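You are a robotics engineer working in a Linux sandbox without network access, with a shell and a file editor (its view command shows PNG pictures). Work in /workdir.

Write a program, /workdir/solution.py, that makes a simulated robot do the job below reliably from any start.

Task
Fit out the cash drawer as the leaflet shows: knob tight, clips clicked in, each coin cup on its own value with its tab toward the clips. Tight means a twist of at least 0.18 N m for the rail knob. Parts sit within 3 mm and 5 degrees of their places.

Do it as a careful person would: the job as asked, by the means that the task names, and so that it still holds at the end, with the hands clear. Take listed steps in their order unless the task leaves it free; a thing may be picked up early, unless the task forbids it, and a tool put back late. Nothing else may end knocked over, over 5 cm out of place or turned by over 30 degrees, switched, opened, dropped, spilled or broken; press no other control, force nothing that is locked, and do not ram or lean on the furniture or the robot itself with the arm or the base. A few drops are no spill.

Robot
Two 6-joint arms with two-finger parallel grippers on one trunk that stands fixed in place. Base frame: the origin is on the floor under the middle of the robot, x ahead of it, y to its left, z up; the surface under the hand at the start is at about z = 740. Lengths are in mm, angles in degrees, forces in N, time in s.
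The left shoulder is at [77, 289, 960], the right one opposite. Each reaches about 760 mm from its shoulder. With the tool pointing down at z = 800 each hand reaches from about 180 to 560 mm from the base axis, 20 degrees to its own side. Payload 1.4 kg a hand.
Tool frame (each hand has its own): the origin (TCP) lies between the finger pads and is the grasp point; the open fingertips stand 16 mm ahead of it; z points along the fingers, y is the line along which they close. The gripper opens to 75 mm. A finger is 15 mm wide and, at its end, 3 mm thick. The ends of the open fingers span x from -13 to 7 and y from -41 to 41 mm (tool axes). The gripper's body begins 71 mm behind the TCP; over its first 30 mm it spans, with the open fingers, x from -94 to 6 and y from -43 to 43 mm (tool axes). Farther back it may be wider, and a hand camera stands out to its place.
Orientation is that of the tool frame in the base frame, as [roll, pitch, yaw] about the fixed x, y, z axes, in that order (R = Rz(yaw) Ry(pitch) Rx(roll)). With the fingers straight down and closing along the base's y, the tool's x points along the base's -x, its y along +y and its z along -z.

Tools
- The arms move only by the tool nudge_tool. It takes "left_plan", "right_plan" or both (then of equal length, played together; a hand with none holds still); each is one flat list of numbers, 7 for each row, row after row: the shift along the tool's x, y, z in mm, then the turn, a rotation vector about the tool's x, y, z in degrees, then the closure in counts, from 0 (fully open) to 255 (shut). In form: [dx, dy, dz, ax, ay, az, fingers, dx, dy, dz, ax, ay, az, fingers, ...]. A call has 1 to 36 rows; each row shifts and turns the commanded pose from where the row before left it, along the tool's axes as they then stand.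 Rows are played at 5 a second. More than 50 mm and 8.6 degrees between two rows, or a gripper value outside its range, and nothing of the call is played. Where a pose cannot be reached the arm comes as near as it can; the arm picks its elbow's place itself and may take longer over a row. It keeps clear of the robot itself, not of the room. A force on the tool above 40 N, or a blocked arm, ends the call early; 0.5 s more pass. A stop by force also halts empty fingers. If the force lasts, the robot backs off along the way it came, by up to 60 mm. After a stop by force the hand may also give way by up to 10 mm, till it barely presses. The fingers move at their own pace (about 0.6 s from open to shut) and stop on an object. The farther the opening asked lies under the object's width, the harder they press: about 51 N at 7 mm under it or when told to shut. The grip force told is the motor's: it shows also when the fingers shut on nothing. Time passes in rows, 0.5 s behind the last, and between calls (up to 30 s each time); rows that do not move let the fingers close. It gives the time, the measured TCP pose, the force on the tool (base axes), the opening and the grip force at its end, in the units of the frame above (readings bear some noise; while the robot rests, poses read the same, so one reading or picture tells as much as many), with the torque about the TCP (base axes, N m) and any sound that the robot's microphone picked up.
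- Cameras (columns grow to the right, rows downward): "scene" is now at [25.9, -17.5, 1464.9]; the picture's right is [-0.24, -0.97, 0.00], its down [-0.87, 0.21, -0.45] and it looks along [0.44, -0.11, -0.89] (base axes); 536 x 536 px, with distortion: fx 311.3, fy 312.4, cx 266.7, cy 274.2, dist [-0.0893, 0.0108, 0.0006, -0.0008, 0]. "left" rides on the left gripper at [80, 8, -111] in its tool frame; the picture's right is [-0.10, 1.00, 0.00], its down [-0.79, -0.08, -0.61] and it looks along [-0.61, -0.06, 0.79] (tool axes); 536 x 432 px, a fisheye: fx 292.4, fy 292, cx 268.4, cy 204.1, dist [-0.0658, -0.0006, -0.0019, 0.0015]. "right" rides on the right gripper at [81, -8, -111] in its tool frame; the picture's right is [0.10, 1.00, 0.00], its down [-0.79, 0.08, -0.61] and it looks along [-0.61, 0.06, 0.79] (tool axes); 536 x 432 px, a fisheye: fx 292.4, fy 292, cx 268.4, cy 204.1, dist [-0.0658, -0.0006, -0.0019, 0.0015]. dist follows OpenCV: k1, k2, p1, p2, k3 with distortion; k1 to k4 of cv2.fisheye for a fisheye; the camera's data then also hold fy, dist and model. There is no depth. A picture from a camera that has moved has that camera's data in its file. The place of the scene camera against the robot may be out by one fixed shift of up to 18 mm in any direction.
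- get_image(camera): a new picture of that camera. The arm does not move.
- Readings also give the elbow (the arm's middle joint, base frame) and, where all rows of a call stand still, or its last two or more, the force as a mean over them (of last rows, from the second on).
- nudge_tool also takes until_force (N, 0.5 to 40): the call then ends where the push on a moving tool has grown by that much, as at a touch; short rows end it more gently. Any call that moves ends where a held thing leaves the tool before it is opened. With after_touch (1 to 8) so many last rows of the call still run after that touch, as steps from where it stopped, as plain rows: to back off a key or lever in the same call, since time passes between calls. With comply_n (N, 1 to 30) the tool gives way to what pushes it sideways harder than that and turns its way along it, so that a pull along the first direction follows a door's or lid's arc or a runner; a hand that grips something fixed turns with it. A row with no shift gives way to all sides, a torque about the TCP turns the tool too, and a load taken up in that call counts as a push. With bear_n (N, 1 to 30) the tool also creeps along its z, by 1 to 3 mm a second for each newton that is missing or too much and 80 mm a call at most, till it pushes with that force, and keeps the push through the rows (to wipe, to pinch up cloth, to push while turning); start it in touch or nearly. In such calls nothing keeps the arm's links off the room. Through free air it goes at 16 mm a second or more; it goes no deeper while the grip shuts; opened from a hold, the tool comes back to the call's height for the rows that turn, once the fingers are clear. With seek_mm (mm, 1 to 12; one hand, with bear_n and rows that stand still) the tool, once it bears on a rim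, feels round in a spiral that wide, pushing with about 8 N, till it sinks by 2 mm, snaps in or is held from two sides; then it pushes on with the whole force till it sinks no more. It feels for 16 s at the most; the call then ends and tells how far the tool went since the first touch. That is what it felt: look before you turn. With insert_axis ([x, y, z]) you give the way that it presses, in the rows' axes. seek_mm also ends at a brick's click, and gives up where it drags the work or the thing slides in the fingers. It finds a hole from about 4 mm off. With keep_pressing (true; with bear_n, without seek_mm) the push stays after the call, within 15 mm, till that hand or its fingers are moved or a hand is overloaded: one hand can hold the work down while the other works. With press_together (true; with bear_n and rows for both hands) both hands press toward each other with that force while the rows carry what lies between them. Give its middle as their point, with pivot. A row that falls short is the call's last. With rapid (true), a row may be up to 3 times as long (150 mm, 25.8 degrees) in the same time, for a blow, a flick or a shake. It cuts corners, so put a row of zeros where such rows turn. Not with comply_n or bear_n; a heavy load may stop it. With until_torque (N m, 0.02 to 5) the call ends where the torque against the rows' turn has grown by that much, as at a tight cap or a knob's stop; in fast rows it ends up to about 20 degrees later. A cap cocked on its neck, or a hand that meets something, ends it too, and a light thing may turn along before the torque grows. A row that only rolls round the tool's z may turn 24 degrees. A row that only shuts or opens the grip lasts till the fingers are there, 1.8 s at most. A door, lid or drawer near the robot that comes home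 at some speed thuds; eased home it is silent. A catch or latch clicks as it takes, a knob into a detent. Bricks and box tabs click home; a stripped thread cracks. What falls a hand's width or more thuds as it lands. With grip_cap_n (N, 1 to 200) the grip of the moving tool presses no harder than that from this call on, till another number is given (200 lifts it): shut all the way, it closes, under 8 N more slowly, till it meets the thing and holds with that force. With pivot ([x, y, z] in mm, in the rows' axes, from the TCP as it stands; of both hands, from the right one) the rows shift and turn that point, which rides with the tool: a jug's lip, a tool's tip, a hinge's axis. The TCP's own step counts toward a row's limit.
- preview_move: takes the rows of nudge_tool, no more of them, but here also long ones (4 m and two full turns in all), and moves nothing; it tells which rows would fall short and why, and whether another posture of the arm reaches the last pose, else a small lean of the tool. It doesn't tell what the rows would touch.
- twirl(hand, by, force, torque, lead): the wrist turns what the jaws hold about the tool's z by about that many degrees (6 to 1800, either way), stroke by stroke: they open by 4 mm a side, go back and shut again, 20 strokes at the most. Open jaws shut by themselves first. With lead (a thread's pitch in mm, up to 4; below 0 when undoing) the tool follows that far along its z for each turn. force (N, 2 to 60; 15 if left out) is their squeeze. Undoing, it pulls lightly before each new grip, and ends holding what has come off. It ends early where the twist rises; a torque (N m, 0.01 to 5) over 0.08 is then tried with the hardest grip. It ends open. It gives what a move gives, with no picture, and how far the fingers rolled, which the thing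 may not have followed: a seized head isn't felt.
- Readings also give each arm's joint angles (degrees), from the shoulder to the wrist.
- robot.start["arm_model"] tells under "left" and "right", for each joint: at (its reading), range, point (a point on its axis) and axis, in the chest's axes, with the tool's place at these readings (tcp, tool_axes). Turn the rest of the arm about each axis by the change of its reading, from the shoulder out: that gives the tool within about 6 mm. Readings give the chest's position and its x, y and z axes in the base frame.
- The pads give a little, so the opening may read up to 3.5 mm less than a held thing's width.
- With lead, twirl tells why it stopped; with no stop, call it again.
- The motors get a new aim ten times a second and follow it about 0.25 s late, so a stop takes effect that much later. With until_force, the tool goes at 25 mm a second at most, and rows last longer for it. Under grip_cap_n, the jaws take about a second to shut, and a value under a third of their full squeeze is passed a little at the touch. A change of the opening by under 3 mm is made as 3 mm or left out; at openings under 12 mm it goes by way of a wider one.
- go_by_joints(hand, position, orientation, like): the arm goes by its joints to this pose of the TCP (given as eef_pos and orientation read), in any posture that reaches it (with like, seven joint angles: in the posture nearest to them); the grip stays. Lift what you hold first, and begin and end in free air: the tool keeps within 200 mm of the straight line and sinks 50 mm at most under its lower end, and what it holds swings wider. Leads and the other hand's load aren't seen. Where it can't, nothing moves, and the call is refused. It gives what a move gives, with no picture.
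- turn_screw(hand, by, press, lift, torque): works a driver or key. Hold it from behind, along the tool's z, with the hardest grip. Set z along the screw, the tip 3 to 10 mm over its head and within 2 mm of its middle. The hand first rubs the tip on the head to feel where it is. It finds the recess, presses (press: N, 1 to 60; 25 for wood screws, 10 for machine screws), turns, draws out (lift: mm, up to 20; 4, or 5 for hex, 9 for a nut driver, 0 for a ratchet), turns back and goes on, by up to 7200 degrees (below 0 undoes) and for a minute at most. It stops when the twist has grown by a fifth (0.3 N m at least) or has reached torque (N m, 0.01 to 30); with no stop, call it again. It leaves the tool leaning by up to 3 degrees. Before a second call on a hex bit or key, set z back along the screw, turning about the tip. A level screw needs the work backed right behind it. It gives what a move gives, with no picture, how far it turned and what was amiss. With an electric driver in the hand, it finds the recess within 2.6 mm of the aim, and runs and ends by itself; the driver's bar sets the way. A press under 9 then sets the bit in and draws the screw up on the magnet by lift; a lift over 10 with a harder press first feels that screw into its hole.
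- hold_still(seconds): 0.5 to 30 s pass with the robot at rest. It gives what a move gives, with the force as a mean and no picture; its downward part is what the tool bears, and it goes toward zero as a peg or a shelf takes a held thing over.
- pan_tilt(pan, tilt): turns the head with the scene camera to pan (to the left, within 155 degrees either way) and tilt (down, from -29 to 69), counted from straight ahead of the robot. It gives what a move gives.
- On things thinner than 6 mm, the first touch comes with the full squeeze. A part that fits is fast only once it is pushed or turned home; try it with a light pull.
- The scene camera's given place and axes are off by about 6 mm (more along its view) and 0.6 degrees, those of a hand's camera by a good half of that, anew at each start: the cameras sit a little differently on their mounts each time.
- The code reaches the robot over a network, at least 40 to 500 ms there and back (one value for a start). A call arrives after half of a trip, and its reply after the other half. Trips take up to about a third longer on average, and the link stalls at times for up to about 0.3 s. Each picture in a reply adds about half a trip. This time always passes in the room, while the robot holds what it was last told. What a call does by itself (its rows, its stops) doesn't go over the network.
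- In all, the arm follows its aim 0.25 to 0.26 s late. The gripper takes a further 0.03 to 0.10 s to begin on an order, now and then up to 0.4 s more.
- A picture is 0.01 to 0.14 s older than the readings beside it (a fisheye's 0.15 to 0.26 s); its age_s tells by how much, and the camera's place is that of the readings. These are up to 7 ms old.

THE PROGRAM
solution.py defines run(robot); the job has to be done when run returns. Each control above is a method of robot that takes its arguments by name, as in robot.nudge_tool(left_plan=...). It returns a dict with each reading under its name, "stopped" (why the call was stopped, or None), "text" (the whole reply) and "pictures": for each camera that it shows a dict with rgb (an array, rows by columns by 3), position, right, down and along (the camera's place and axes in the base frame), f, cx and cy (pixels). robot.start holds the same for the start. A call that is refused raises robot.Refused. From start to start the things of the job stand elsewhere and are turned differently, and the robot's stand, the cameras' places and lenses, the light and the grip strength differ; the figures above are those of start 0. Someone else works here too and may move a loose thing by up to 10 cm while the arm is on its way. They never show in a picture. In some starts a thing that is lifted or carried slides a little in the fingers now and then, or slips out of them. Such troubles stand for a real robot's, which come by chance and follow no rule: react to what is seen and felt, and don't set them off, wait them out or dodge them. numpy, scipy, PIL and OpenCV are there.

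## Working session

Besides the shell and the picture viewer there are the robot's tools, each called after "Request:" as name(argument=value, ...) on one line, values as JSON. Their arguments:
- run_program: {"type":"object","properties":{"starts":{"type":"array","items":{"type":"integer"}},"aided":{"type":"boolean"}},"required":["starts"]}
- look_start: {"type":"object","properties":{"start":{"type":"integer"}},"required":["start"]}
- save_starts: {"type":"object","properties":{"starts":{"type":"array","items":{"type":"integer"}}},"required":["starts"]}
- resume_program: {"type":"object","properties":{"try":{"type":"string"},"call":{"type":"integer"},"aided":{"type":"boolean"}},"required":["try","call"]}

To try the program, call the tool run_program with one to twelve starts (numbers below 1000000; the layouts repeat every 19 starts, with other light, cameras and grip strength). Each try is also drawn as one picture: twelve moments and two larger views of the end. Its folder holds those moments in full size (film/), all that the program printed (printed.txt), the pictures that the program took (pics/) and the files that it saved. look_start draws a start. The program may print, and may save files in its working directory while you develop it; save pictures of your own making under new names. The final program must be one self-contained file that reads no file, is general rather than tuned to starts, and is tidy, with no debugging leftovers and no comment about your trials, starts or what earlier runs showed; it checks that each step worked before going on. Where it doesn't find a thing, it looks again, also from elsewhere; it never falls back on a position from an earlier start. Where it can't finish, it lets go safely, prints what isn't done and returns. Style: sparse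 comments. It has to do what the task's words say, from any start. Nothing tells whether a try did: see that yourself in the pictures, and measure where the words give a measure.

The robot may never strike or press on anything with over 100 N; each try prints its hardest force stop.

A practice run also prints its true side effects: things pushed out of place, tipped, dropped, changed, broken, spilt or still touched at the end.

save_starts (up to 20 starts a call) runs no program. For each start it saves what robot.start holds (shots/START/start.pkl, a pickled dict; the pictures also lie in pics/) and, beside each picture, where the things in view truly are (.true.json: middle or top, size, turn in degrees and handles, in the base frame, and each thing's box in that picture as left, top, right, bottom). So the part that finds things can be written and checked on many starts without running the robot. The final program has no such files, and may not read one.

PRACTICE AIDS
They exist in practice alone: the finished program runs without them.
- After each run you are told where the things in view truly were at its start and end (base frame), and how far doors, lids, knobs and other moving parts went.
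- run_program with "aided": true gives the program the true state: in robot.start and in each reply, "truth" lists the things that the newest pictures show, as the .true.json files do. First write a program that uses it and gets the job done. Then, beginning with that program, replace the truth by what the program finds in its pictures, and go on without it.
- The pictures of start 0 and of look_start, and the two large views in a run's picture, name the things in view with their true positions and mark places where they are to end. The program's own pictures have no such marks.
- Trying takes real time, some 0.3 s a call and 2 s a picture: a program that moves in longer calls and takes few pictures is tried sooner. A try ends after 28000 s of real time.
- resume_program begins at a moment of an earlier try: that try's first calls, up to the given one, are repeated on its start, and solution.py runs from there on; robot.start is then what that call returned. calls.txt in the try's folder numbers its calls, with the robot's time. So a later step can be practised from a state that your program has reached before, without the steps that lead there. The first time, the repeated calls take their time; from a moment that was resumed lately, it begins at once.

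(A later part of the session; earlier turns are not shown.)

```bash
cd /workdir && cat dev/p0.py
```

```text
def plan_view(view, T, z, xs, ys):
    """The picture as it lies on the plane z of the frame T."""
    grid = np.stack(np.meshgrid(xs, ys, indexing="ij") + (np.full((len(xs), len(ys)), z),), -1)
    uv = view.project(apply(T, grid)).astype(np.float32)
    return cv2.remap(view.smooth, uv, None, cv2.INTER_LINEAR, borderMode=cv2.BORDER_REPLICATE)


def find_station(view, height):
    """Fit of the board and the drawer to a picture of the scene camera; height is the mat's, roughly."""
    def features(rgb):
        logs = np.log(np.asarray(rgb, np.float32) + 8)
        return np.stack([np.clip(logs[..., 2] - logs[..., 0], -0.8, 0.6), 0.6 * logs[..., 1]], -1)

    xs, ys = np.arange(-200, 201, 8.0), np.arange(-470, 471, 8.0)
    x, y = np.meshgrid(xs, ys, indexing="ij")
    paint = np.where((np.abs(x) < MAT[1]) & (y > MAT[2]) & (y < MAT[3]), PAINT["mat"], PAINT["table"])
    paint[(np.abs(x) < 133) & (np.abs(y) < 154)] = PAINT["drawer"]
    pattern, found = features(COLOURS[paint]), []
    for yaw in range(-40, 41, 5):
        T = pose((430, 0, height), rz(yaw))
        picture = features(plan_view(view, T, 0, np.arange(-480, 481, 8.0), np.arange(-790, 791, 8.0)))
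        _, score, _, (column, row) = cv2.minMaxLoc(cv2.matchTemplate(picture, pattern, cv2.TM_CCOEFF_NORMED))
        found.append((score, T @ pose((8 * row - 280, 8 * column - 320, 0))))
    fits = []
    for _, T in sorted(found, key=lambda f: -f[0])[:2]:
        for root in (spread((9, 9, 14), (0.7, 0.7, 2.5)), spread((4, 4, 8), 0.6)):
            fit = Fit([(view, [])], [(BOARD, T), (DRAWER, T)], T[:3, 3], root)
            T = fit.T
        fits.append(fit)
    return max(fits, key=lambda f: f.support)


def pixel_grid(view, step):
    return np.stack(np.meshgrid(np.arange(0.0, view.width, step), np.arange(0.0, view.height, step)), -1)


def balance(view, bodies, gain):
    """Gives the view colour-true pictures by the mat's known colour; gain serves if the mat is hardly seen."""
    uv = pixel_grid(view, 9).reshape(-1, 2)
    uv = uv[view.inside(uv, 8)]
    soft = cv2.GaussianBlur(view.smooth, (0, 0), 0.8)
    on_mat = uv[cast(bodies, view.T[:3, 3], view.rays(uv))[1] == PAINT["mat"]].astype(int)
    colours = soft[on_mat[:, 1], on_mat[:, 0]] + 1
    if len(colours) > 50:
        usual = np.median(colours / colours[:, 1:2], 0)
        colours = colours[np.abs(np.log(colours / colours[:, 1:2] / usual)).max(1) < 0.07]
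    if len(colours) > 40:
        gain = COLOURS[PAINT["mat"]] / np.median(colours / colours[:, 1:2], 0) / np.percentile(colours[:, 1], 65)
    logs = np.log(soft * gain.astype(np.float32) + 10)
    red, blue = logs[..., 0] - logs[..., 1], logs[..., 2] - logs[..., 1]
    view.hue, view.chroma = np.degrees(np.arctan2(blue, red)), np.hypot(red, blue)
    view.light = logs[..., 1] - math.log(COLOURS[PAINT["mat"], 1] + 10)
    return gain


# Hue, its tolerance and the least chroma, in the plane of log(red / green) and log(blue / green).
HUES = {"red": (2, 24, 0.32), "knob": (2, 24, 0.32), "purple": (68, 26, 0.3), "blue": (128, 22, 0.38),
        "clip": (130, 22, 0.36), "green": (-147, 35, 0.25), "yellow": (-84, 12, 0.42), "orange": (-44, 15, 0.5)}
SHADES = {"white": (-0.25, 2.0), "grey": (-1.2, 0.15), "divider": (-0.7, 0.8), "steel": (-0.8, 2.0)}


def likeness(view, paint):
    """From -1 to 1 for each pixel: how much it looks like that paint."""
    if paint in HUES:
        hue, width, least = HUES[paint]
        like = np.minimum((width - np.abs(wrap(view.hue - hue))) / 5, (view.chroma - least) / 0.08)
    else:
        low, high = SHADES[paint]
        along = view.chroma * np.cos(np.radians(view.hue - 130))
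        like = np.minimum(np.minimum((0.115 - along) / 0.04, (0.22 - view.chroma) / 0.06),
                          np.minimum(view.light - low, high - view.light) / 0.15)
    return np.clip(like, -1, 1).astype(np.float32)


def find_leaflet(view, others):
    def rim(out):
        side = [(t, s * (210 + out)) for t in np.linspace(0.1, 0.9, 6) for s in (1, -1)]
        foot = [(-out / 300, y) for y in np.linspace(-190, 190, 12)]
        return np.array([(142 * t, y, 266 * t) for t, y in side + foot])

    like, found = likeness(view, "white"), []
    places = np.stack(np.meshgrid(np.arange(170, 400, 6.0), np.arange(-240, 241, 10.0), TABLE), -1).reshape(-1, 1, 3)
    for yaw in range(-24, 25, 3):
        uv = view.project(places + np.vstack([rim(-10), rim(10)]) @ rz(yaw).T).astype(np.float32)
        scores = cv2.remap(like, uv, None, cv2.INTER_LINEAR) @ np.repeat((1, -1), 24) / 48
        found.append((scores.max(), pose(places[scores.argmax(), 0], rz(yaw))))
    score, T = max(found, key=lambda f: f[0])
    if score > 0.3:
        return Fit([(view, others)], [(LEAFLET, T)], T[:3, 3], spread((4, 5, 0.01), (0.01, 2, 1.5))).T


class Relief:
    """Heights of what loose parts can lie on."""

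    def __init__(self, bodies):
        self.heights = np.full((350, 750), TABLE, np.float32)
        solids = [apply(T, corners) for model, T in bodies for _, corners, _ in model.solids]
        for corners in sorted(solids, key=lambda c: c[:, 2].max()):
            hull = cv2.convexHull(np.round((corners[:, 1::-1] + (750, 300)) * 8).astype(np.int32))
            cv2.fillConvexPoly(self.heights, hull, float(corners[:, 2].max()), shift=4)
        self.heights = np.minimum(self.heights, cv2.erode(self.heights, np.ones((2, 2))) + 40)

    def at(self, P):
        cell = np.clip(np.round((P[..., :2] + (300, 750)) / 2).astype(int), 0, (349, 749))
        return self.heights[cell[..., 0], cell[..., 1]]

    def on_ray(self, part, R, origin, ray):
        """Poses, turned by R with the anchor on the ray, that stand on the ground or on what juts from it."""
        points = (part.model.points[::max(1, len(part.model.points) // 120)] - part.anchor) @ R.T
        low = ((part.model.corners - part.anchor) @ R.T)[:, 2].min()
        levels = np.array([TABLE, 0.0, FLOOR, 11.0, 37.3, LEDGE, RAIL_TOP])
        places = origin + ray * (levels[:, None] - low - origin[2]) / min(ray[2], -0.05)
        sunk = self.at(places[:, None] + points) - (places[:, None] + points)[..., 2]
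        stands = (sunk.max(1) > -2) & ((sunk > 3).mean(1) < np.where(levels < 1, 0.3, 0.12))
        return [pose(p - R @ part.anchor, R) for p in places[stands]]


def silhouette(view, part, T, corner, scale, shape):
    mask = np.zeros(shape, np.uint8)
    for hull in part.hulls:
        uv = (view.project(apply(T, hull)) - corner) * scale
        cv2.fillConvexPoly(mask, cv2.convexHull(np.round(np.clip(uv, -3000, 3000) * 16).astype(np.int32)), 1, shift=4)
    return mask


def appearance(view, part, T, others):
    """How well the part's colour fills its outline, how ill its shading suits its faces, and the share in sight."""
    uv = view.project(apply(T, np.vstack(part.hulls)))
    corner, size = uv.min(0), np.minimum(np.ptp(uv, axis=0), 900)
    scale = min(1.0, 60 / size.max())
    corner, shape = np.round(corner - 6 / scale), tuple((size[::-1] * scale + 12).astype(int))
    inner = silhouette(view, part, T, corner, scale, shape)
    outer = cv2.dilate(inner, np.ones((7, 7))) - cv2.dilate(inner, np.ones((3, 3)))
    rows, columns = np.nonzero(inner + outer)
    uv, own = np.round(np.c_[columns, rows] / scale + corner), inner[rows, columns] > 0
    eye, rays = view.T[:3, 3], view.rays(uv)
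    depth, paint, _ = cast(others, eye, rays)
    its, its_paint, normal = cast([(part.model, T)], eye, rays)
    around = ~own
    own &= its_paint == PAINT[part.paint]
    seen = own & view.inside(uv) & (depth > its - 4)
    around &= view.inside(uv) & (paint != PAINT["hand"]) & ~akin(paint, part.paint)
    if seen.sum() < 8:
        return 0.0, 1.0, 0.0
    at = np.clip(uv[:, 1], 0, view.height - 1).astype(int), np.clip(uv[:, 0], 0, view.width - 1).astype(int)
    like = likeness(view, part.paint)[at] / 2 + 0.5
    local = apply(inv(T), eye + rays[seen] * its[seen, None])
    hollow = (part.kind == "cup") & (np.abs(local[:, 0]) < 21) & (np.abs(local[:, 1]) < 33.2) & (local[:, 2] > 3)
    n = normal[seen]
    causes = np.c_[n[:, 2], -1.0 * hollow * (local[:, 2] < 29), n[:, :2], -n[:, :2], np.ones(len(n)), -np.ones(len(n))]
    light = np.log(view.smooth[at][seen].max(1) + 10)
    blotchy = np.abs(causes @ nnls(causes, light, maxiter=500)[0] - light).mean()
    return float(like[seen].mean() - like[around].sum() / max(outer.sum(), 1)), float(blotchy), seen.sum() / own.sum()


def akin(paints, paint):
    for family in (("red", "knob"), ("blue", "clip"), ("white", "grey", "divider", "steel", "front", "paper", "drawer", "hand")):
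        if paint in family:
            return np.isin(paints, [PAINT[name] for name in family])
    return paints == PAINT[paint]


class Sighting:
    """A part fitted to a view from a guess of its pose."""

    def __init__(self, view, part, T, others, root, pivot=None):
        pivot = apply(T, part.model.middle) if pivot is None else pivot
        self.fit = Fit([(view, others)], [(part.model, T)], pivot, root, True, 2, 3.0)
        self.part, self.T = part, self.fit.T
        self.colour, self.blotchy, self.share = appearance(view, part, self.T, others)
        self.score = (self.fit.support + 0.7 * self.colour - self.blotchy) / 1.4
        self.score *= min(1.0, self.fit.seen / 25) * min(1.0, 0.75 + self.share / 2)


def grounded(view, sighting, others, relief):
    """The sighting laid flat on what lies under it, if the picture agrees with that."""
    part, T = sighting.part, sighting.T
    for home in HOMES.get(part, ()):
        if max(difference(part, T, home)) < 7:
            home = home if T[:3, 0] @ home[:3, 0] > 0 else home @ pose(R=rz(180))
            return Sighting(view, part, home, others, spread((1.5, 1, 0.3), (0.7, 0.5, 1)))
    middle = apply(T, part.model.middle)
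    up = max((T[:3, :3] @ rest[2] for rest in part.rests), key=lambda v: v[2])
    if part.kind == "knob" and abs(T[2, 2]) < 0.2:
        up = unit(Z - T[:3, 2] * T[2, 2])
    if up[2] < math.cos(math.radians(9)):
        return sighting
    R = rot(np.degrees(np.cross(up, Z))) @ T[:3, :3]
    eye = view.T[:3, 3]
    flat = relief.on_ray(part, R, eye, unit(middle + R @ (part.anchor - part.model.middle) - eye))
    flat = [Sighting(view, part, U, others, spread((1.5, 1.5, 0.3), (0.3, 0.3, 2))) for U in flat if difference(part, T, U)[0] < 22]
    best = max(flat, key=lambda s: s.score, default=sighting)
    return best if best.score > sighting.score - 0.04 else sighting


def blobs(view, part, others, near=None, within=1e4):
    """Middles of the patches of the part's colour that known things don't account for, largest first."""
    like = likeness(view, part.paint)
    grid = pixel_grid(view, 3)
    rays = view.rays(grid.reshape(-1, 2))
    eye = view.T[:3, 3]
    depth, paint, _ = cast(others, eye, rays)
    hit = eye + rays * depth[:, None]
    astray = (depth > 2000) | (hit[:, 0] > 340) | (np.abs(hit[:, 1]) > 640) | ~view.inside(grid.reshape(-1, 2))
    astray |= np.isin(paint, (PAINT["hand"], PAINT["paper"]))
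    known = akin(paint, part.paint) & ((paint != PAINT["drawer"]) | (part.paint != "white"))

    def spread_out(mask, by):
        mask = cv2.resize(mask.reshape(grid.shape[:2]).astype(np.uint8), None, fx=3, fy=3, interpolation=cv2.INTER_NEAREST)
        return cv2.dilate(np.roll(mask, (-1, -1), (0, 1)), np.ones((by, by)))[:view.height, :view.width] > 0

    like[spread_out(astray | known, 5 if view.fisheye else 3)] = 0
    high = spread_out(hit[:, 2] > 22, 1)
    like[high] = np.maximum(like[high], 0)
    mask = (like > 0.2).astype(np.uint8)
    if part.paint in SHADES:
        mask = cv2.morphologyEx(mask, cv2.MORPH_OPEN, np.ones((5, 5) if view.fisheye else (3, 3)))
    mask = cv2.morphologyEx(mask, cv2.MORPH_CLOSE, np.ones((3, 3)))
    _, _, stats, middles = cv2.connectedComponentsWithStats(mask)
    face = np.prod(np.sort(np.ptp(part.hulls[0], axis=0))[1:])
    found = []
    for area, uv in zip(stats[1:, 4], middles[1:]):
        spot = view.at_height(uv, 12.0)
        share = area * (np.linalg.norm(spot - eye) / view.f[0]) ** 2 / face
        if share > 0.15 and area > 5 and (near is None or np.linalg.norm(spot[:2] - near[:2]) < within):
            found.append((abs(math.log(share / 1.5)), uv))
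    return like, [uv for _, uv in sorted(found, key=lambda f: f[0])]


def guesses(view, part, like, uv, relief, turns):
    """Poses near the pixel uv whose outline best covers the part's colour, best first."""
    eye, ray = view.T[:3, 3], view.rays(uv)
    size = np.linalg.norm(part.model.corners - part.anchor, axis=1).max()
    per_mm = view.f[0] / np.linalg.norm(view.at_height(uv, 25.0) - eye) * 1.15
    scale = min(1.0, (55 if part.kind == "clip" else 36) / (size * per_mm))
    half = int(size * per_mm * scale) + 2
    slip = int(np.ptp(part.hulls[0], axis=0).max() * 0.4 * per_mm * scale) + 1
    origin = uv * scale - half - slip
    patch = cv2.warpAffine(cv2.GaussianBlur(like, (0, 0), 0.4 / scale), np.array([[scale, 0, -origin[0]], [0, scale, -origin[1]]]), (2 * (half + slip) + 1,) * 2)
    found = []
    for R in turns:
        for T in relief.on_ray(part, R, eye, ray):
            mask = silhouette(view, part, T, uv - half / scale, scale, (2 * half + 1,) * 2).astype(np.float32)
            _, score, _, at = cv2.minMaxLoc(cv2.matchTemplate(patch, mask, cv2.TM_CCORR))
            anchor = apply(T, part.anchor)
            found.append((score, shifted(T, view.at_height(uv + (np.array(at) - slip) / scale, anchor[2]) - anchor)))
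    return sorted(found, key=lambda f: -f[0])


def difference(part, A, B):
    """Distance and angle between two poses of a part, leaving out the turns that change nothing."""
    apart = float(np.linalg.norm(apply(A, part.model.middle) - apply(B, part.model.middle)))
    if part.kind == "knob":
        return apart, math.degrees(math.acos(np.clip(A[:3, 2] @ B[:3, 2], -1, 1)))
    if part.turns == 180:
        return apart, math.degrees(math.acos(min(1.0, np.abs((A[:3, :2] * B[:3, :2]).sum(0)).min())))
    return apart, gap_between(A, B)[1]


def detect(view, part, others, relief, near=None, within=1e4, thorough=False):
    """Sightings of the part in a view, one for each patch of its colour, best first."""
    like, spots = blobs(view, part, others, near, within)
    yaws = np.arange(0, part.turns, {"knob": 30, "cup": 15}.get(part.kind, 7.5))
    found = []
    for uv in spots[:6 if part.kind == "clip" else 3]:
        spot = view.at_height(uv, 12.0)
        taken = [view.project(apply(s.T, hull.mean(0))) for s in found if s.score > 0.6 for hull in part.hulls]
        if any(np.linalg.norm(at - uv) < 10 * view.f[0] / np.linalg.norm(spot - view.T[:3, 3]) for at in taken):
            continue
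        leans = [np.eye(3)]
        for axis, edge, out in ((0, MAT[1], Y), (0, MAT[0], -Y), (1, MAT[2], X), (1, MAT[3], -X)):
            if abs(spot[axis] - edge) < {"cup": 50, "clip": 90}.get(part.kind, 0):
                leans.append(rot(out * (19 if part.kind == "cup" else 13)))
        if thorough:
            leans += [rot(rz(a) @ X * b) for a in range(0, 360, 60) for b in (20, 40)]
        lists = []
        for rest in part.rests:
            turns = yaws[:1] if part.kind == "knob" and abs(rest[2, 2]) > 0.9 else yaws
            lists.append(guesses(view, part, like, uv, relief, [lean @ rz(yaw) @ rest for lean in leans for yaw in turns]))
        most, sightings = max([ranked[0][0] for ranked in lists if ranked], default=0), []
        for index, ranked in enumerate(lists):
            usual, tried = index == 0 and part.kind != "clip", []
            for fill, T in ranked[:40]:
                room = len(tried) < (4 if usual or thorough else 2)
                if room and fill > (0.7 if usual else 0.85) * most and all(max(difference(part, T, U)) > 14 for U in tried):
                    tried.append(T)
                    sighting = Sighting(view, part, T, others, spread((2.5, 2.5, 3), (3.5, 3.5, 5)))
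                    sightings.append((sighting.score + 0.05 * usual, sighting))
        if sightings:
            best = Sighting(view, part, max(sightings, key=lambda s: s[0])[1].T, others, spread(2, 2.5))
            found.append(grounded(view, best, others, relief))
    return sorted(found, key=lambda s: -s.score)
```

```bash
cd /workdir && cat dev/g0.py dev/a1.py
```

```text
def pinches(kind):
    """Where two fingers can take a part: point, closing axis, width, depths of the tips past the point, cost."""
    if kind == "divider":
        yield from (((x, 0, 19.5), Y, 3.9, (3, -7), abs(x) / 40) for x in (0, 25, -25, 50, -50))
        yield from (((x, 0, 19.5), Z, 39, (0.9,), 1.0) for x in (0, 48, -48))
    elif kind == "rail":
        yield from (((x, 0, 5), Y, 27.8, (3.5, 1.7, 0), abs(x) / 25) for x in range(-90, 91, 15))
    elif kind == "knob":
        yield from (((0, 0, 19.5), rz(a) @ X, 26, (6, 3), 0.0) for a in range(0, 180, 15))
        yield from (((0, 0, 4.5), rz(a) @ X, 15.6, (3.5,), 0.7) for a in range(0, 180, 30))
        yield (0, 0, 12.9), Z, 25.8, (4,), 1.0
    elif kind == "clip":
        yield (0, 0, 9), Y, 16.9, (6, 3.5, 1), 0.0
        yield from (((-78.3, 0, -40), ry(a) @ X, 9.9, (7, 3), 1.0) for a in range(0, 180, 15))
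        yield (-78.3, 0, -40), Y, 20.8, (3,), 1.6
        yield (0, 0, 4.7), Z, 25.4, (4,), 1.2
        yield from (((-26.1 - 52.2 * t, 0, 10.3 - 50.3 * t), unit((-50.3, 0, 52.2)), 1.9, (7.4,), 2.2) for t in (0.4, 0.7))
    else:
        yield from (((21.4, y, 43), X, 3.5, (8, 4), abs(y) / 30) for y in (0, 7, -7))
        yield (21.4, 0, 42), Y, 31.6, (7, 3), 0.5
        yield from (((x, y, 22), Y, 2.5, (6, 1), 0.5) for x in (0, 7, -7) for y in (33.7, -33.7))
        yield from (((-21.6, y, 22), X, 2.5, (6, 1), 0.5) for y in (0, 16, -16))
        yield from (((0, y, 17), X, 45.6, (5,), 0.6) for y in (0, 24, -24))
        yield (0, 0, 17), Y, 69.9, (5,), 2.0


class Grasps:
    """Poses of the hand in a part's frame: each pinch, from every side and both ways round."""

    def __init__(self, kind):
        rows = []
        for point, axis, width, depths, cost in pinches(kind):
            first = unit(np.cross(axis, Y if abs(axis[1]) < 0.9 else X))
            for angle in np.arange(0, 360, 7.5):
                z = rot(axis * angle) @ first
                for y in (axis, -axis):
                    R = np.c_[np.cross(y, z), y, z]
                    rows += [(pose(point + z * (depth - 16), R), width, cost + 0.3 * k) for k, depth in enumerate(depths)]
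        self.G, self.width, self.cost = map(np.array, zip(*rows))


grasps_of = functools.cache(Grasps)


class Hold:
    """One grasp at one pose of the part, with the opening and the way by which the fingers come and go."""

    def __init__(self, arm, index, T, W, gap, way, cost):
        self.arm, self.index, self.T, self.W, self.gap, self.way, self.cost = arm, index, T, W, gap, way, cost


def strain(arm, W, press=0.0, steepest=62.0, rise=30.0):
    """Cost of hand poses for an arm that also has to rise from them and press below them; inf if it can't."""
    cost = np.full(W.shape[:-2], np.inf)
    tilt = np.degrees(np.arccos(np.clip(-W[..., 2, 2], -1, 1)))
    fit = tilt < steepest
    joints = [arm.posture.joints(shifted(W[fit], Z * up)) for up in (0, -press, rise)]
    least = np.min([slack(q) for q in joints], 0)
    cost[fit] = np.where(least > 2.5, (tilt[fit] / steepest) ** 2 * 1.5 + 1.5 * np.maximum(0, 1 - least / 12)
                         + np.abs(joints[0][:, 5]) / 300, np.inf)
    return cost


def room(model, T, W, width, others):
    """Cost, opening and way for fingers that are to reach W beside these bodies, or None."""
    own = [(model, T)]
    if clearance(hand_at(W, width + 1.6), own, 1) < 0.1 or clearance(hand_at(W, width), others, 1) < 0.6:
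        return None
    plumb = Z - W[:3, 1] * W[2, 1]
    ways = [unit(plumb), -W[:3, 2]] if plumb @ -W[:3, 2] > 0.3 else [-W[:3, 2]]
    found = []
    for spare in (16, 9):
        gap = min(75.0, max(width + spare, 13.0))
        free = clearance(hand_at(W, gap), others, 5)
        for way in ways if free > 0.6 else ():
            least = 5.0
            for back in (0, 7, 16, 28, 45):
                hand = hand_at(shifted(W, way * back), gap)
                least = clearance(hand, own + others if back else own, least)
                if least < 1.2:
                    break
            else:
                found.append((0.12 * (5 - free) + 0.3 * (5 - least) + 0.02 * (16 - spare), gap, way))
                break
        if found and found[0][0] < 0.3:
            break
    return min(found, key=lambda f: f[0], default=None)


class Planner:
    """Finds how a thing gets from where it lies to one of some goal poses."""

    def __init__(self, arms, thing, others, shunned=()):
        self.arms, self.thing, self.others, self.part = arms, thing, others, thing.part
        self.rise = {"divider": 50, "knob": 20, "clip": 20}.get(thing.part.kind, 30)
        self.grasps, self.rooms = grasps_of(thing.part.kind), {}
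        self.base = self.grasps.cost.copy()
        for W in shunned:
            here = thing.T @ self.grasps.G
            near = np.linalg.norm(here[:, :3, 3] - W[:3, 3], axis=1) < 12
            self.base += 1.5 * (near & (np.einsum("nij,ij->n", here[:, :3, :3], W[:3, :3]) > 2.7))

    def strains(self, poses, press=0.0, among=slice(None)):
        """By arm, grasp and pose."""
        W = np.array(poses)[None] @ self.grasps.G[among][:, None]
        return np.array([strain(arm, W, press, rise=self.rise) for arm in self.arms])

    def hold(self, a, index, T, cost):
        key = index, T.tobytes()
        if key not in self.rooms:
            self.rooms[key] = room(self.part.model, T, T @ self.grasps.G[index], self.grasps.width[index], self.others)
        if self.rooms[key]:
            extra, gap, way = self.rooms[key]
            return Hold(self.arms[a], index, T, T @ self.grasps.G[index], gap, way, cost + extra)

    def carry(self, start, goals, press=0.0, fees=0.0, among=None, patience=250):
        """The best pair of holds by which one arm takes the thing from start to a goal, or None."""
        among = np.arange(len(self.base)) if among is None else among
        first = self.strains([start], 0, among) + self.base[among, None]
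        usable = np.isfinite(first).any((0, 2))
        among, first = among[usable], first[:, usable]
        if not len(among):
            return None
        last = self.strains(goals, press, among) + fees
        total, best, known = first + last, None, len(self.rooms)
        for flat in np.argsort(total, axis=None)[:20000]:
            a, g, k = np.unravel_index(flat, total.shape)
            if total[a, g, k] >= (best[0].cost + best[1].cost - 0.1 if best else np.inf):
                break
            if len(self.rooms) - known > patience * (1 if best else 6):
                break
            take = self.hold(a, among[g], start, first[a, g, 0])
            put = take and self.hold(a, among[g], goals[k], last[a, g, k])
            if put and (not best or take.cost + put.cost < best[0].cost + best[1].cost):
                best = take, put
        return best

    def holds(self, poses, press=0.0, most=150):
        """Holds that work at any of these poses, cheapest first; one for each arm and grasp."""
        costs = self.strains(poses, press) + self.base[:, None]
        found, known = {}, len(self.rooms)
        for flat in np.argsort(costs, axis=None):
            a, g, k = np.unravel_index(flat, costs.shape)
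            if np.isinf(costs[a, g, k]) or len(found) >= most or len(self.rooms) - known > 1500:
                break
            if (a, g) not in found and (hold := self.hold(a, g, poses[k], costs[a, g, k])):
                found[a, g] = hold
        return sorted(found.values(), key=lambda h: h.cost)

    def by_way_of(self, stops, fees, takes, puts):
        """The first leg of the best way that sets the thing down at one of the stops and takes it up anew."""
        legs = []
        for holds in (takes, puts):
            arms = [self.arms.index(h.arm) for h in holds]
            costs = self.strains(stops, 3, np.array([h.index for h in holds]))[arms, np.arange(len(holds))]
            legs.append((holds, arms, costs, costs + np.array([h.cost for h in holds])[:, None]))
        hope, best, known = legs[0][3].min(0) + legs[1][3].min(0) + fees, (np.inf, None), len(self.rooms)
        for k in np.argsort(hope):
            if hope[k] >= best[0] - 0.2 or len(self.rooms) - known > (300 if best[1] else 1500):
                break
            pairs = []
            for holds, arms, costs, totals in legs:
                order = [i for i in np.argsort(totals[:, k])[:12] if np.isfinite(totals[i, k])]
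                tried = ((holds[i], self.hold(arms[i], holds[i].index, stops[k], costs[i, k])) for i in order)
                pairs.append(next((pair for pair in tried if pair[1]), None))
            if all(pairs) and (cost := sum(h.cost for pair in pairs for h in pair) + fees[k]) < best[0]:
                best = cost, pairs[0]
        return best[1]

    def meeting(self, take, put, middle):
        """Cost and pose of the thing at which one hand can pass it to the other."""
        giver, taker = self.grasps.G[take.index], self.grasps.G[put.index]
        left, right = (giver, taker) if take.arm.side > 0 else (taker, giver)
        across = unit(right[:3, 2] - left[:3, 2])
        ahead = left[:3, 2] + right[:3, 2]
        ahead = unit(ahead if np.linalg.norm(ahead) > 0.05 else left[:3, 0])
        frame = pose((giver[:3, 3] + taker[:3, 3]) / 2, np.c_[ahead, across, np.cross(ahead, across)])
        turns = [rz(yaw) @ rx(roll) @ ry(dip) for dip in range(0, 360, 15) for yaw in (0, 20, -20) for roll in (0, 20, -20)]
        poses = np.array([pose(middle + (x, 0, 0), R) for R in turns for x in (0, 50, -50)]) @ inv(frame)
        costs = 0
        for arm, G in ((take.arm, giver), (put.arm, taker)):
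            costs = costs + np.maximum(*(strain(arm, poses @ G @ pose((0, 0, -back)), 0, 110) for back in (0, 45)))
        for k in np.argsort(costs)[:6]:
            hands = [body for G in (giver, taker) for body in hand_at(poses[k] @ G @ pose((0, 0, -20)), 40)]
            if np.isfinite(costs[k]) and clearance(hands + [(self.part.model, poses[k])], self.others, 25) >= 25:
                return costs[k], poses[k]
        return np.inf, None

    def pass_on(self, takes, puts, middle):
        """The best holds for taking the thing with one hand and putting it with the other, and where they meet."""
        pairs = []
        for take in takes:
            for put in puts:
                angle = math.degrees(math.acos(np.clip(self.grasps.G[take.index, :3, 2] @ self.grasps.G[put.index, :3, 2], -1, 1)))
                if take.arm is not put.arm and angle > 55:
                    pairs.append((take.cost + put.cost + (abs(angle - 100) / 60) ** 2, take, put))
        best, met = (np.inf, None), 0
        for hope, take, put in sorted(pairs, key=lambda p: p[0])[:2500]:
            if hope >= best[0] - 1.0 or met > (25 if best[1] else 150):
                break
            (giver, width), (taker, its_width) = ((self.grasps.G[h.index], self.grasps.width[h.index]) for h in (take, put))
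            tips = np.inf
            for first, second in ((0, 0), (0, 15), (15, 0), (0, 40), (40, 0)):
                one = hand_at(giver @ pose((0, 0, -first)), width + 12 * (second == 0))
                two = hand_at(taker @ pose((0, 0, -second)), its_width + 16 * (first == 0))
                tips = min(tips, clearance(one, two, 30) if clearance(one[2:], two[2:], 20) >= 20 else -1)
                if tips < 3 or clearance(one[:2] + two[:2], [(self.part.model, HERE)], 1) < -1:
                    break
            else:
                met += 1
                cost, M = self.meeting(take, put, middle)
                if (cost := hope + cost + 0.05 * (30 - tips)) < best[0]:
                    best = cost, (take, put, M)
        return best[1]


class Trouble(Exception):
    """A step did not work out."""


def lowest(bodies):
    return min(apply(T, model.corners)[:, 2].min() for model, T in bodies)


def in_axes(R, root):
    return np.kron(np.eye(2), R) @ root


class Arm:
    """One arm with its camera. Poses named W are the hand's true ones, in the station's frame."""

    def __init__(self, cell, name):
        self.cell, self.name, self.side = cell, name, 1 if name == "left" else -1
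        self.read(cell.robot.start)
        self.mount = self.stated_mount = inv(self.reading) @ View(cell.robot.start["pictures"][name]).T
        self.mount_root = in_axes(self.mount[:3, :3], spread((3, 3, 7), 0.4))
        self.rest = inverse(self.side, pose((300, 520 * self.side, 930), hand_down(30 * self.side)))
        self.aim, self.trim, self.closure, self.gain = self.reading, np.zeros(6), 0.0, np.ones(3)
        self.posture = self.held = self.grip = self.width = None

    def read(self, reply):
        R = Rotation.from_euler("xyz", reply[self.name + "_orientation"], degrees=True).as_matrix()
        self.reading = pose(reply[self.name + "_eef_pos"], R)
        self.q, self.gap = inverse(self.side, self.reading), reply[self.name + "_finger_gap"]
        self.force, self.torque = np.array(reply[self.name + "_force"]), np.array(reply[self.name + "_torque"])

    @property
    def W(self):
        return self.posture.true(self.q)

    def bodies(self, W, gap=None):
        held = [(self.held.part.model, W @ self.grip)] if self.held else []
        return hand_at(W, self.gap if gap is None else gap) + held

    def order(self, W):
        """The pose to command for the hand to be at W."""
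        q = self.posture.joints(twist(self.trim, W[:3, 3]) @ W)
        if slack(q) < 0:
            raise Trouble("out of reach")
        return forward(self.side, q)

    def play(self, poses, gaps=None, pace=45.0, swing=8.4, **options):
        """Plays commanded poses, each with an opening or None. Tells why the arm stopped early, if it did."""
        rows, last = [], self.aim
        for T, gap in zip(poses, gaps or [None] * len(poses)):
            if gap is not None:
                self.closure = float(np.clip(255 - gap * 255 / 75, 0, 255))
            far, turn = gap_between(last, T)
            count = max(1, math.ceil(far / pace), math.ceil(turn / swing))
            rows += [(blend(last, T, (i + 1) / count), self.closure) for i in range(count)]
            last = T
        for first in range(0, len(rows), 36):
            plan, last = [], self.aim
            for T, closure in rows[first:first + 36]:
                step, last = inv(last) @ T, T
                plan += [*map(float, step[:3, 3]), *map(float, rotvec(step[:3, :3])), closure]
            reply = self.cell.call("nudge_tool", **{self.name + "_plan": plan}, **options)
            self.aim = self.reading if reply["stopped"] else last
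            if reply["stopped"]:
                log("STOP", self.name, reply["stopped"])  #D
                return reply["stopped"]

    def glide(self, W, gap=None, pace=25.0, **options):
        return self.play([self.order(W)], [gap], pace, **options)

    def miss(self, W):
        here = self.W
        return np.r_[W[:3, 3] - here[:3, 3], rotvec(W[:3, :3] @ here[:3, :3].T)]

    def correct(self, W):
        """Lets later commands make up for what the hand now lacks of W."""
        self.trim = np.clip(self.trim + self.miss(W) * np.repeat((1, 0.7), 3), *np.outer((-1, 1), np.repeat((7, 2), 3)))

    def above(self, W, way, far):
        """The pose that far from W along the way, drawn toward the shoulder if it is out of reach."""
        inward = unit((apply(self.posture.base, self.posture.foot) - W[:3, 3]) * (1, 1, 0))
        poses = (shifted(W, way * far + inward * far * pull) for pull in (0, 0.1, 0.2, 0.35, 0.6, 1, -0.3, -0.6))
        return next((U for U in poses if slack(self.posture.joints(U)) > 1), W)

    def raised(self, W, height):
        up = max(0.0, height - lowest(self.bodies(W)))
        return [self.above(W, Z, min(up, 30)), self.above(W, Z, up)]

    def arc(self, A, B):
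        """Hand poses from A to B with the joints turning evenly."""
        first, last = self.posture.joints(A), self.posture.joints(B)
        count = max(1, math.ceil(np.abs(last - first).max() / 7.5))
        while True:
            path = [self.posture.true(first + (last - first) * i / count) for i in range(count + 1)]
            if all(far < 44 and turn < 8.2 for far, turn in map(gap_between, path, path[1:])):
                return path[1:]
            count += 1

    def routes(self, A, B):
        """Ways from A to B as rise, passage and descent, plain ones first."""
        far, turn = gap_between(A, B)
        if far < 130 and turn < 35:
            yield [], [blend(A, B, t) for t in np.linspace(0, 1, int(far / 20 + turn / 6) + 2)[1:]], []
        for height in (92, 140, 200):
            rise, descent = self.raised(A, height), self.raised(B, height)[::-1]
            yield rise, self.arc(rise[-1], descent[0]), descent[1:] + [B]
            middle = (self.posture.joints(rise[-1]) + self.posture.joints(descent[0])) / 2
            middle[1:5] = 20, 85, 60, 0
            middle = self.posture.true(middle)
            yield rise, self.arc(rise[-1], middle) + self.arc(middle, descent[0]), descent[1:] + [B]

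    def travel(self, W, gap=None):
        """Goes to W by a way that is clear of all that is known."""
        self.trim, start = np.zeros(6), self.W
        if slack(self.posture.joints(W)) < 0.5:
            raise Trouble("out of reach")
        if slack(self.q) < 0.5:
            start = self.posture.true(np.clip(np.nan_to_num(self.q, nan=30), LOW + (1, 1, 26, 1, 1, 1), HIGH - 1))
        others, wide = self.cell.obstacles(self), max(self.gap, gap or 0)

        def free(U):
            return clearance(self.bodies(U, wide), others, 14)

        for rise, passage, descent in self.routes(start, W):
            need = min(12, free(rise[-1] if rise else start) - 1, free(passage[-1]) - 1)
            if all(slack(self.posture.joints(U)) > 0.3 for U in rise + passage + descent) and all(
                    free(U) >= max(need, 3 if rise else 1) for U in passage):
                path = rise + (passage if rise else passage[-1:]) + descent
                path = [U for U, before in zip(path, [start] + path) if max(gap_between(U, before)) > 0.3] or [W]
                stopped = self.play([self.order(U) for U in path], [None] * min(len(rise), len(path) - 1) + [gap] * len(path))
                if not stopped and np.linalg.norm(self.miss(W)[:3]) > 8:
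                    self.aim = self.reading
                    stopped = self.glide(W)
                if stopped or np.linalg.norm(self.miss(W)[:3]) > 8:
                    raise Trouble(stopped or "the arm fell short")
                return
        raise Trouble("no free way")

    @property
    def parked(self):
        return np.abs(self.q - self.rest).max() < 5

    def park(self):
        if not self.parked:
            self.travel(self.posture.true(self.rest))

    def close(self, thing, G, width):
        """Grips the thing, which the pads then centre and square."""
        self.play([self.aim], [0], grip_cap_n=200 if thing.part.kind != "cup" else 25 if width < 10 else 12)
        log("closed", self.gap, width)  #D
        if not max(0.7, width - 4.5) < self.gap < width + 3:
            thing.sure = False
            raise Trouble("the fingers missed it")
        pads = inv(self.W) @ thing.T @ G
        square = twist(np.r_[0, -pads[1, 3], 0, np.degrees(np.cross(pads[:3, 1], Y))], pads[:3, 3])
        self.held, self.grip, self.width = thing, square @ pads @ inv(G), self.gap

    def check_hold(self):
        if self.gap < max(0.6, 0.6 * self.width - 1):
            self.held.T, self.held.sure, self.held = self.W @ self.grip, False, None
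            raise Trouble("it slipped out")

    def picture(self):
        time.sleep(0.25)
        view = View(self.cell.call("get_image", camera=self.name)["pictures"][self.name])
        self.reading = view.T @ inv(self.stated_mount)
        self.q = inverse(self.side, self.reading)
        return view

    def calibrate(self):
        """Finds how the camera sits on the hand from the fingers in a picture."""
        view = self.picture()
        view.T = self.mount
        fit = Fit([(view, [(BOARD, inv(self.W))])], [(make_hand(round(self.gap, 1)), HERE)], self.mount[:3, 3], self.mount_root, spacing=3)
        log("mount", self.name, self.mount_root @ fit.z, fit.support, fit.seen)  #D
        if fit.support > 0.35:
            z, information = fit.tempered(40)
            self.mount = inv(twist(self.mount_root @ z, self.mount[:3, 3])) @ self.mount
            self.mount_root = self.mount_root @ np.linalg.cholesky(np.linalg.inv(information))
        return fit.support > 0.35

    def look(self, marks=None):
        """A picture, with the camera placed by the fixed things in it."""
        view, cell = self.picture(), self.cell
        marks = marks or cell.fixed[:2]
        for again in (False, True):
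            W = self.posture.foresee(self.q)
            view.T = W @ self.mount
            others = [body for body in cell.seen(None, self) if all(body[0] is not model for model, _ in marks)]
            vague = np.linalg.norm(self.posture.root[:3]) > 6
            fit = Fit([(view, others)], marks, W[:3, 3], self.posture.root, starts=6 if vague else 3)
            view.placed = fit.seen > (120 if vague else 20) and fit.support > (0.42 if vague else 0.3)
            log("look", self.name, W[:3, 3], "fix", self.posture.root @ fit.z, "sup %.2f" % fit.support, fit.seen, view.placed)  #D
            if view.placed:
                z, information = fit.tempered(30)
                self.posture.learn(-z, information)
            if view.placed or again or fit.seen < 150:
                break
            self.posture.doubt(5, 0.7)
        view.T = self.W @ self.mount
        if self.held:
            self.held.T = self.W @ self.grip
        self.gain = balance(view, cell.seen(None, self), self.gain)
        return view
```

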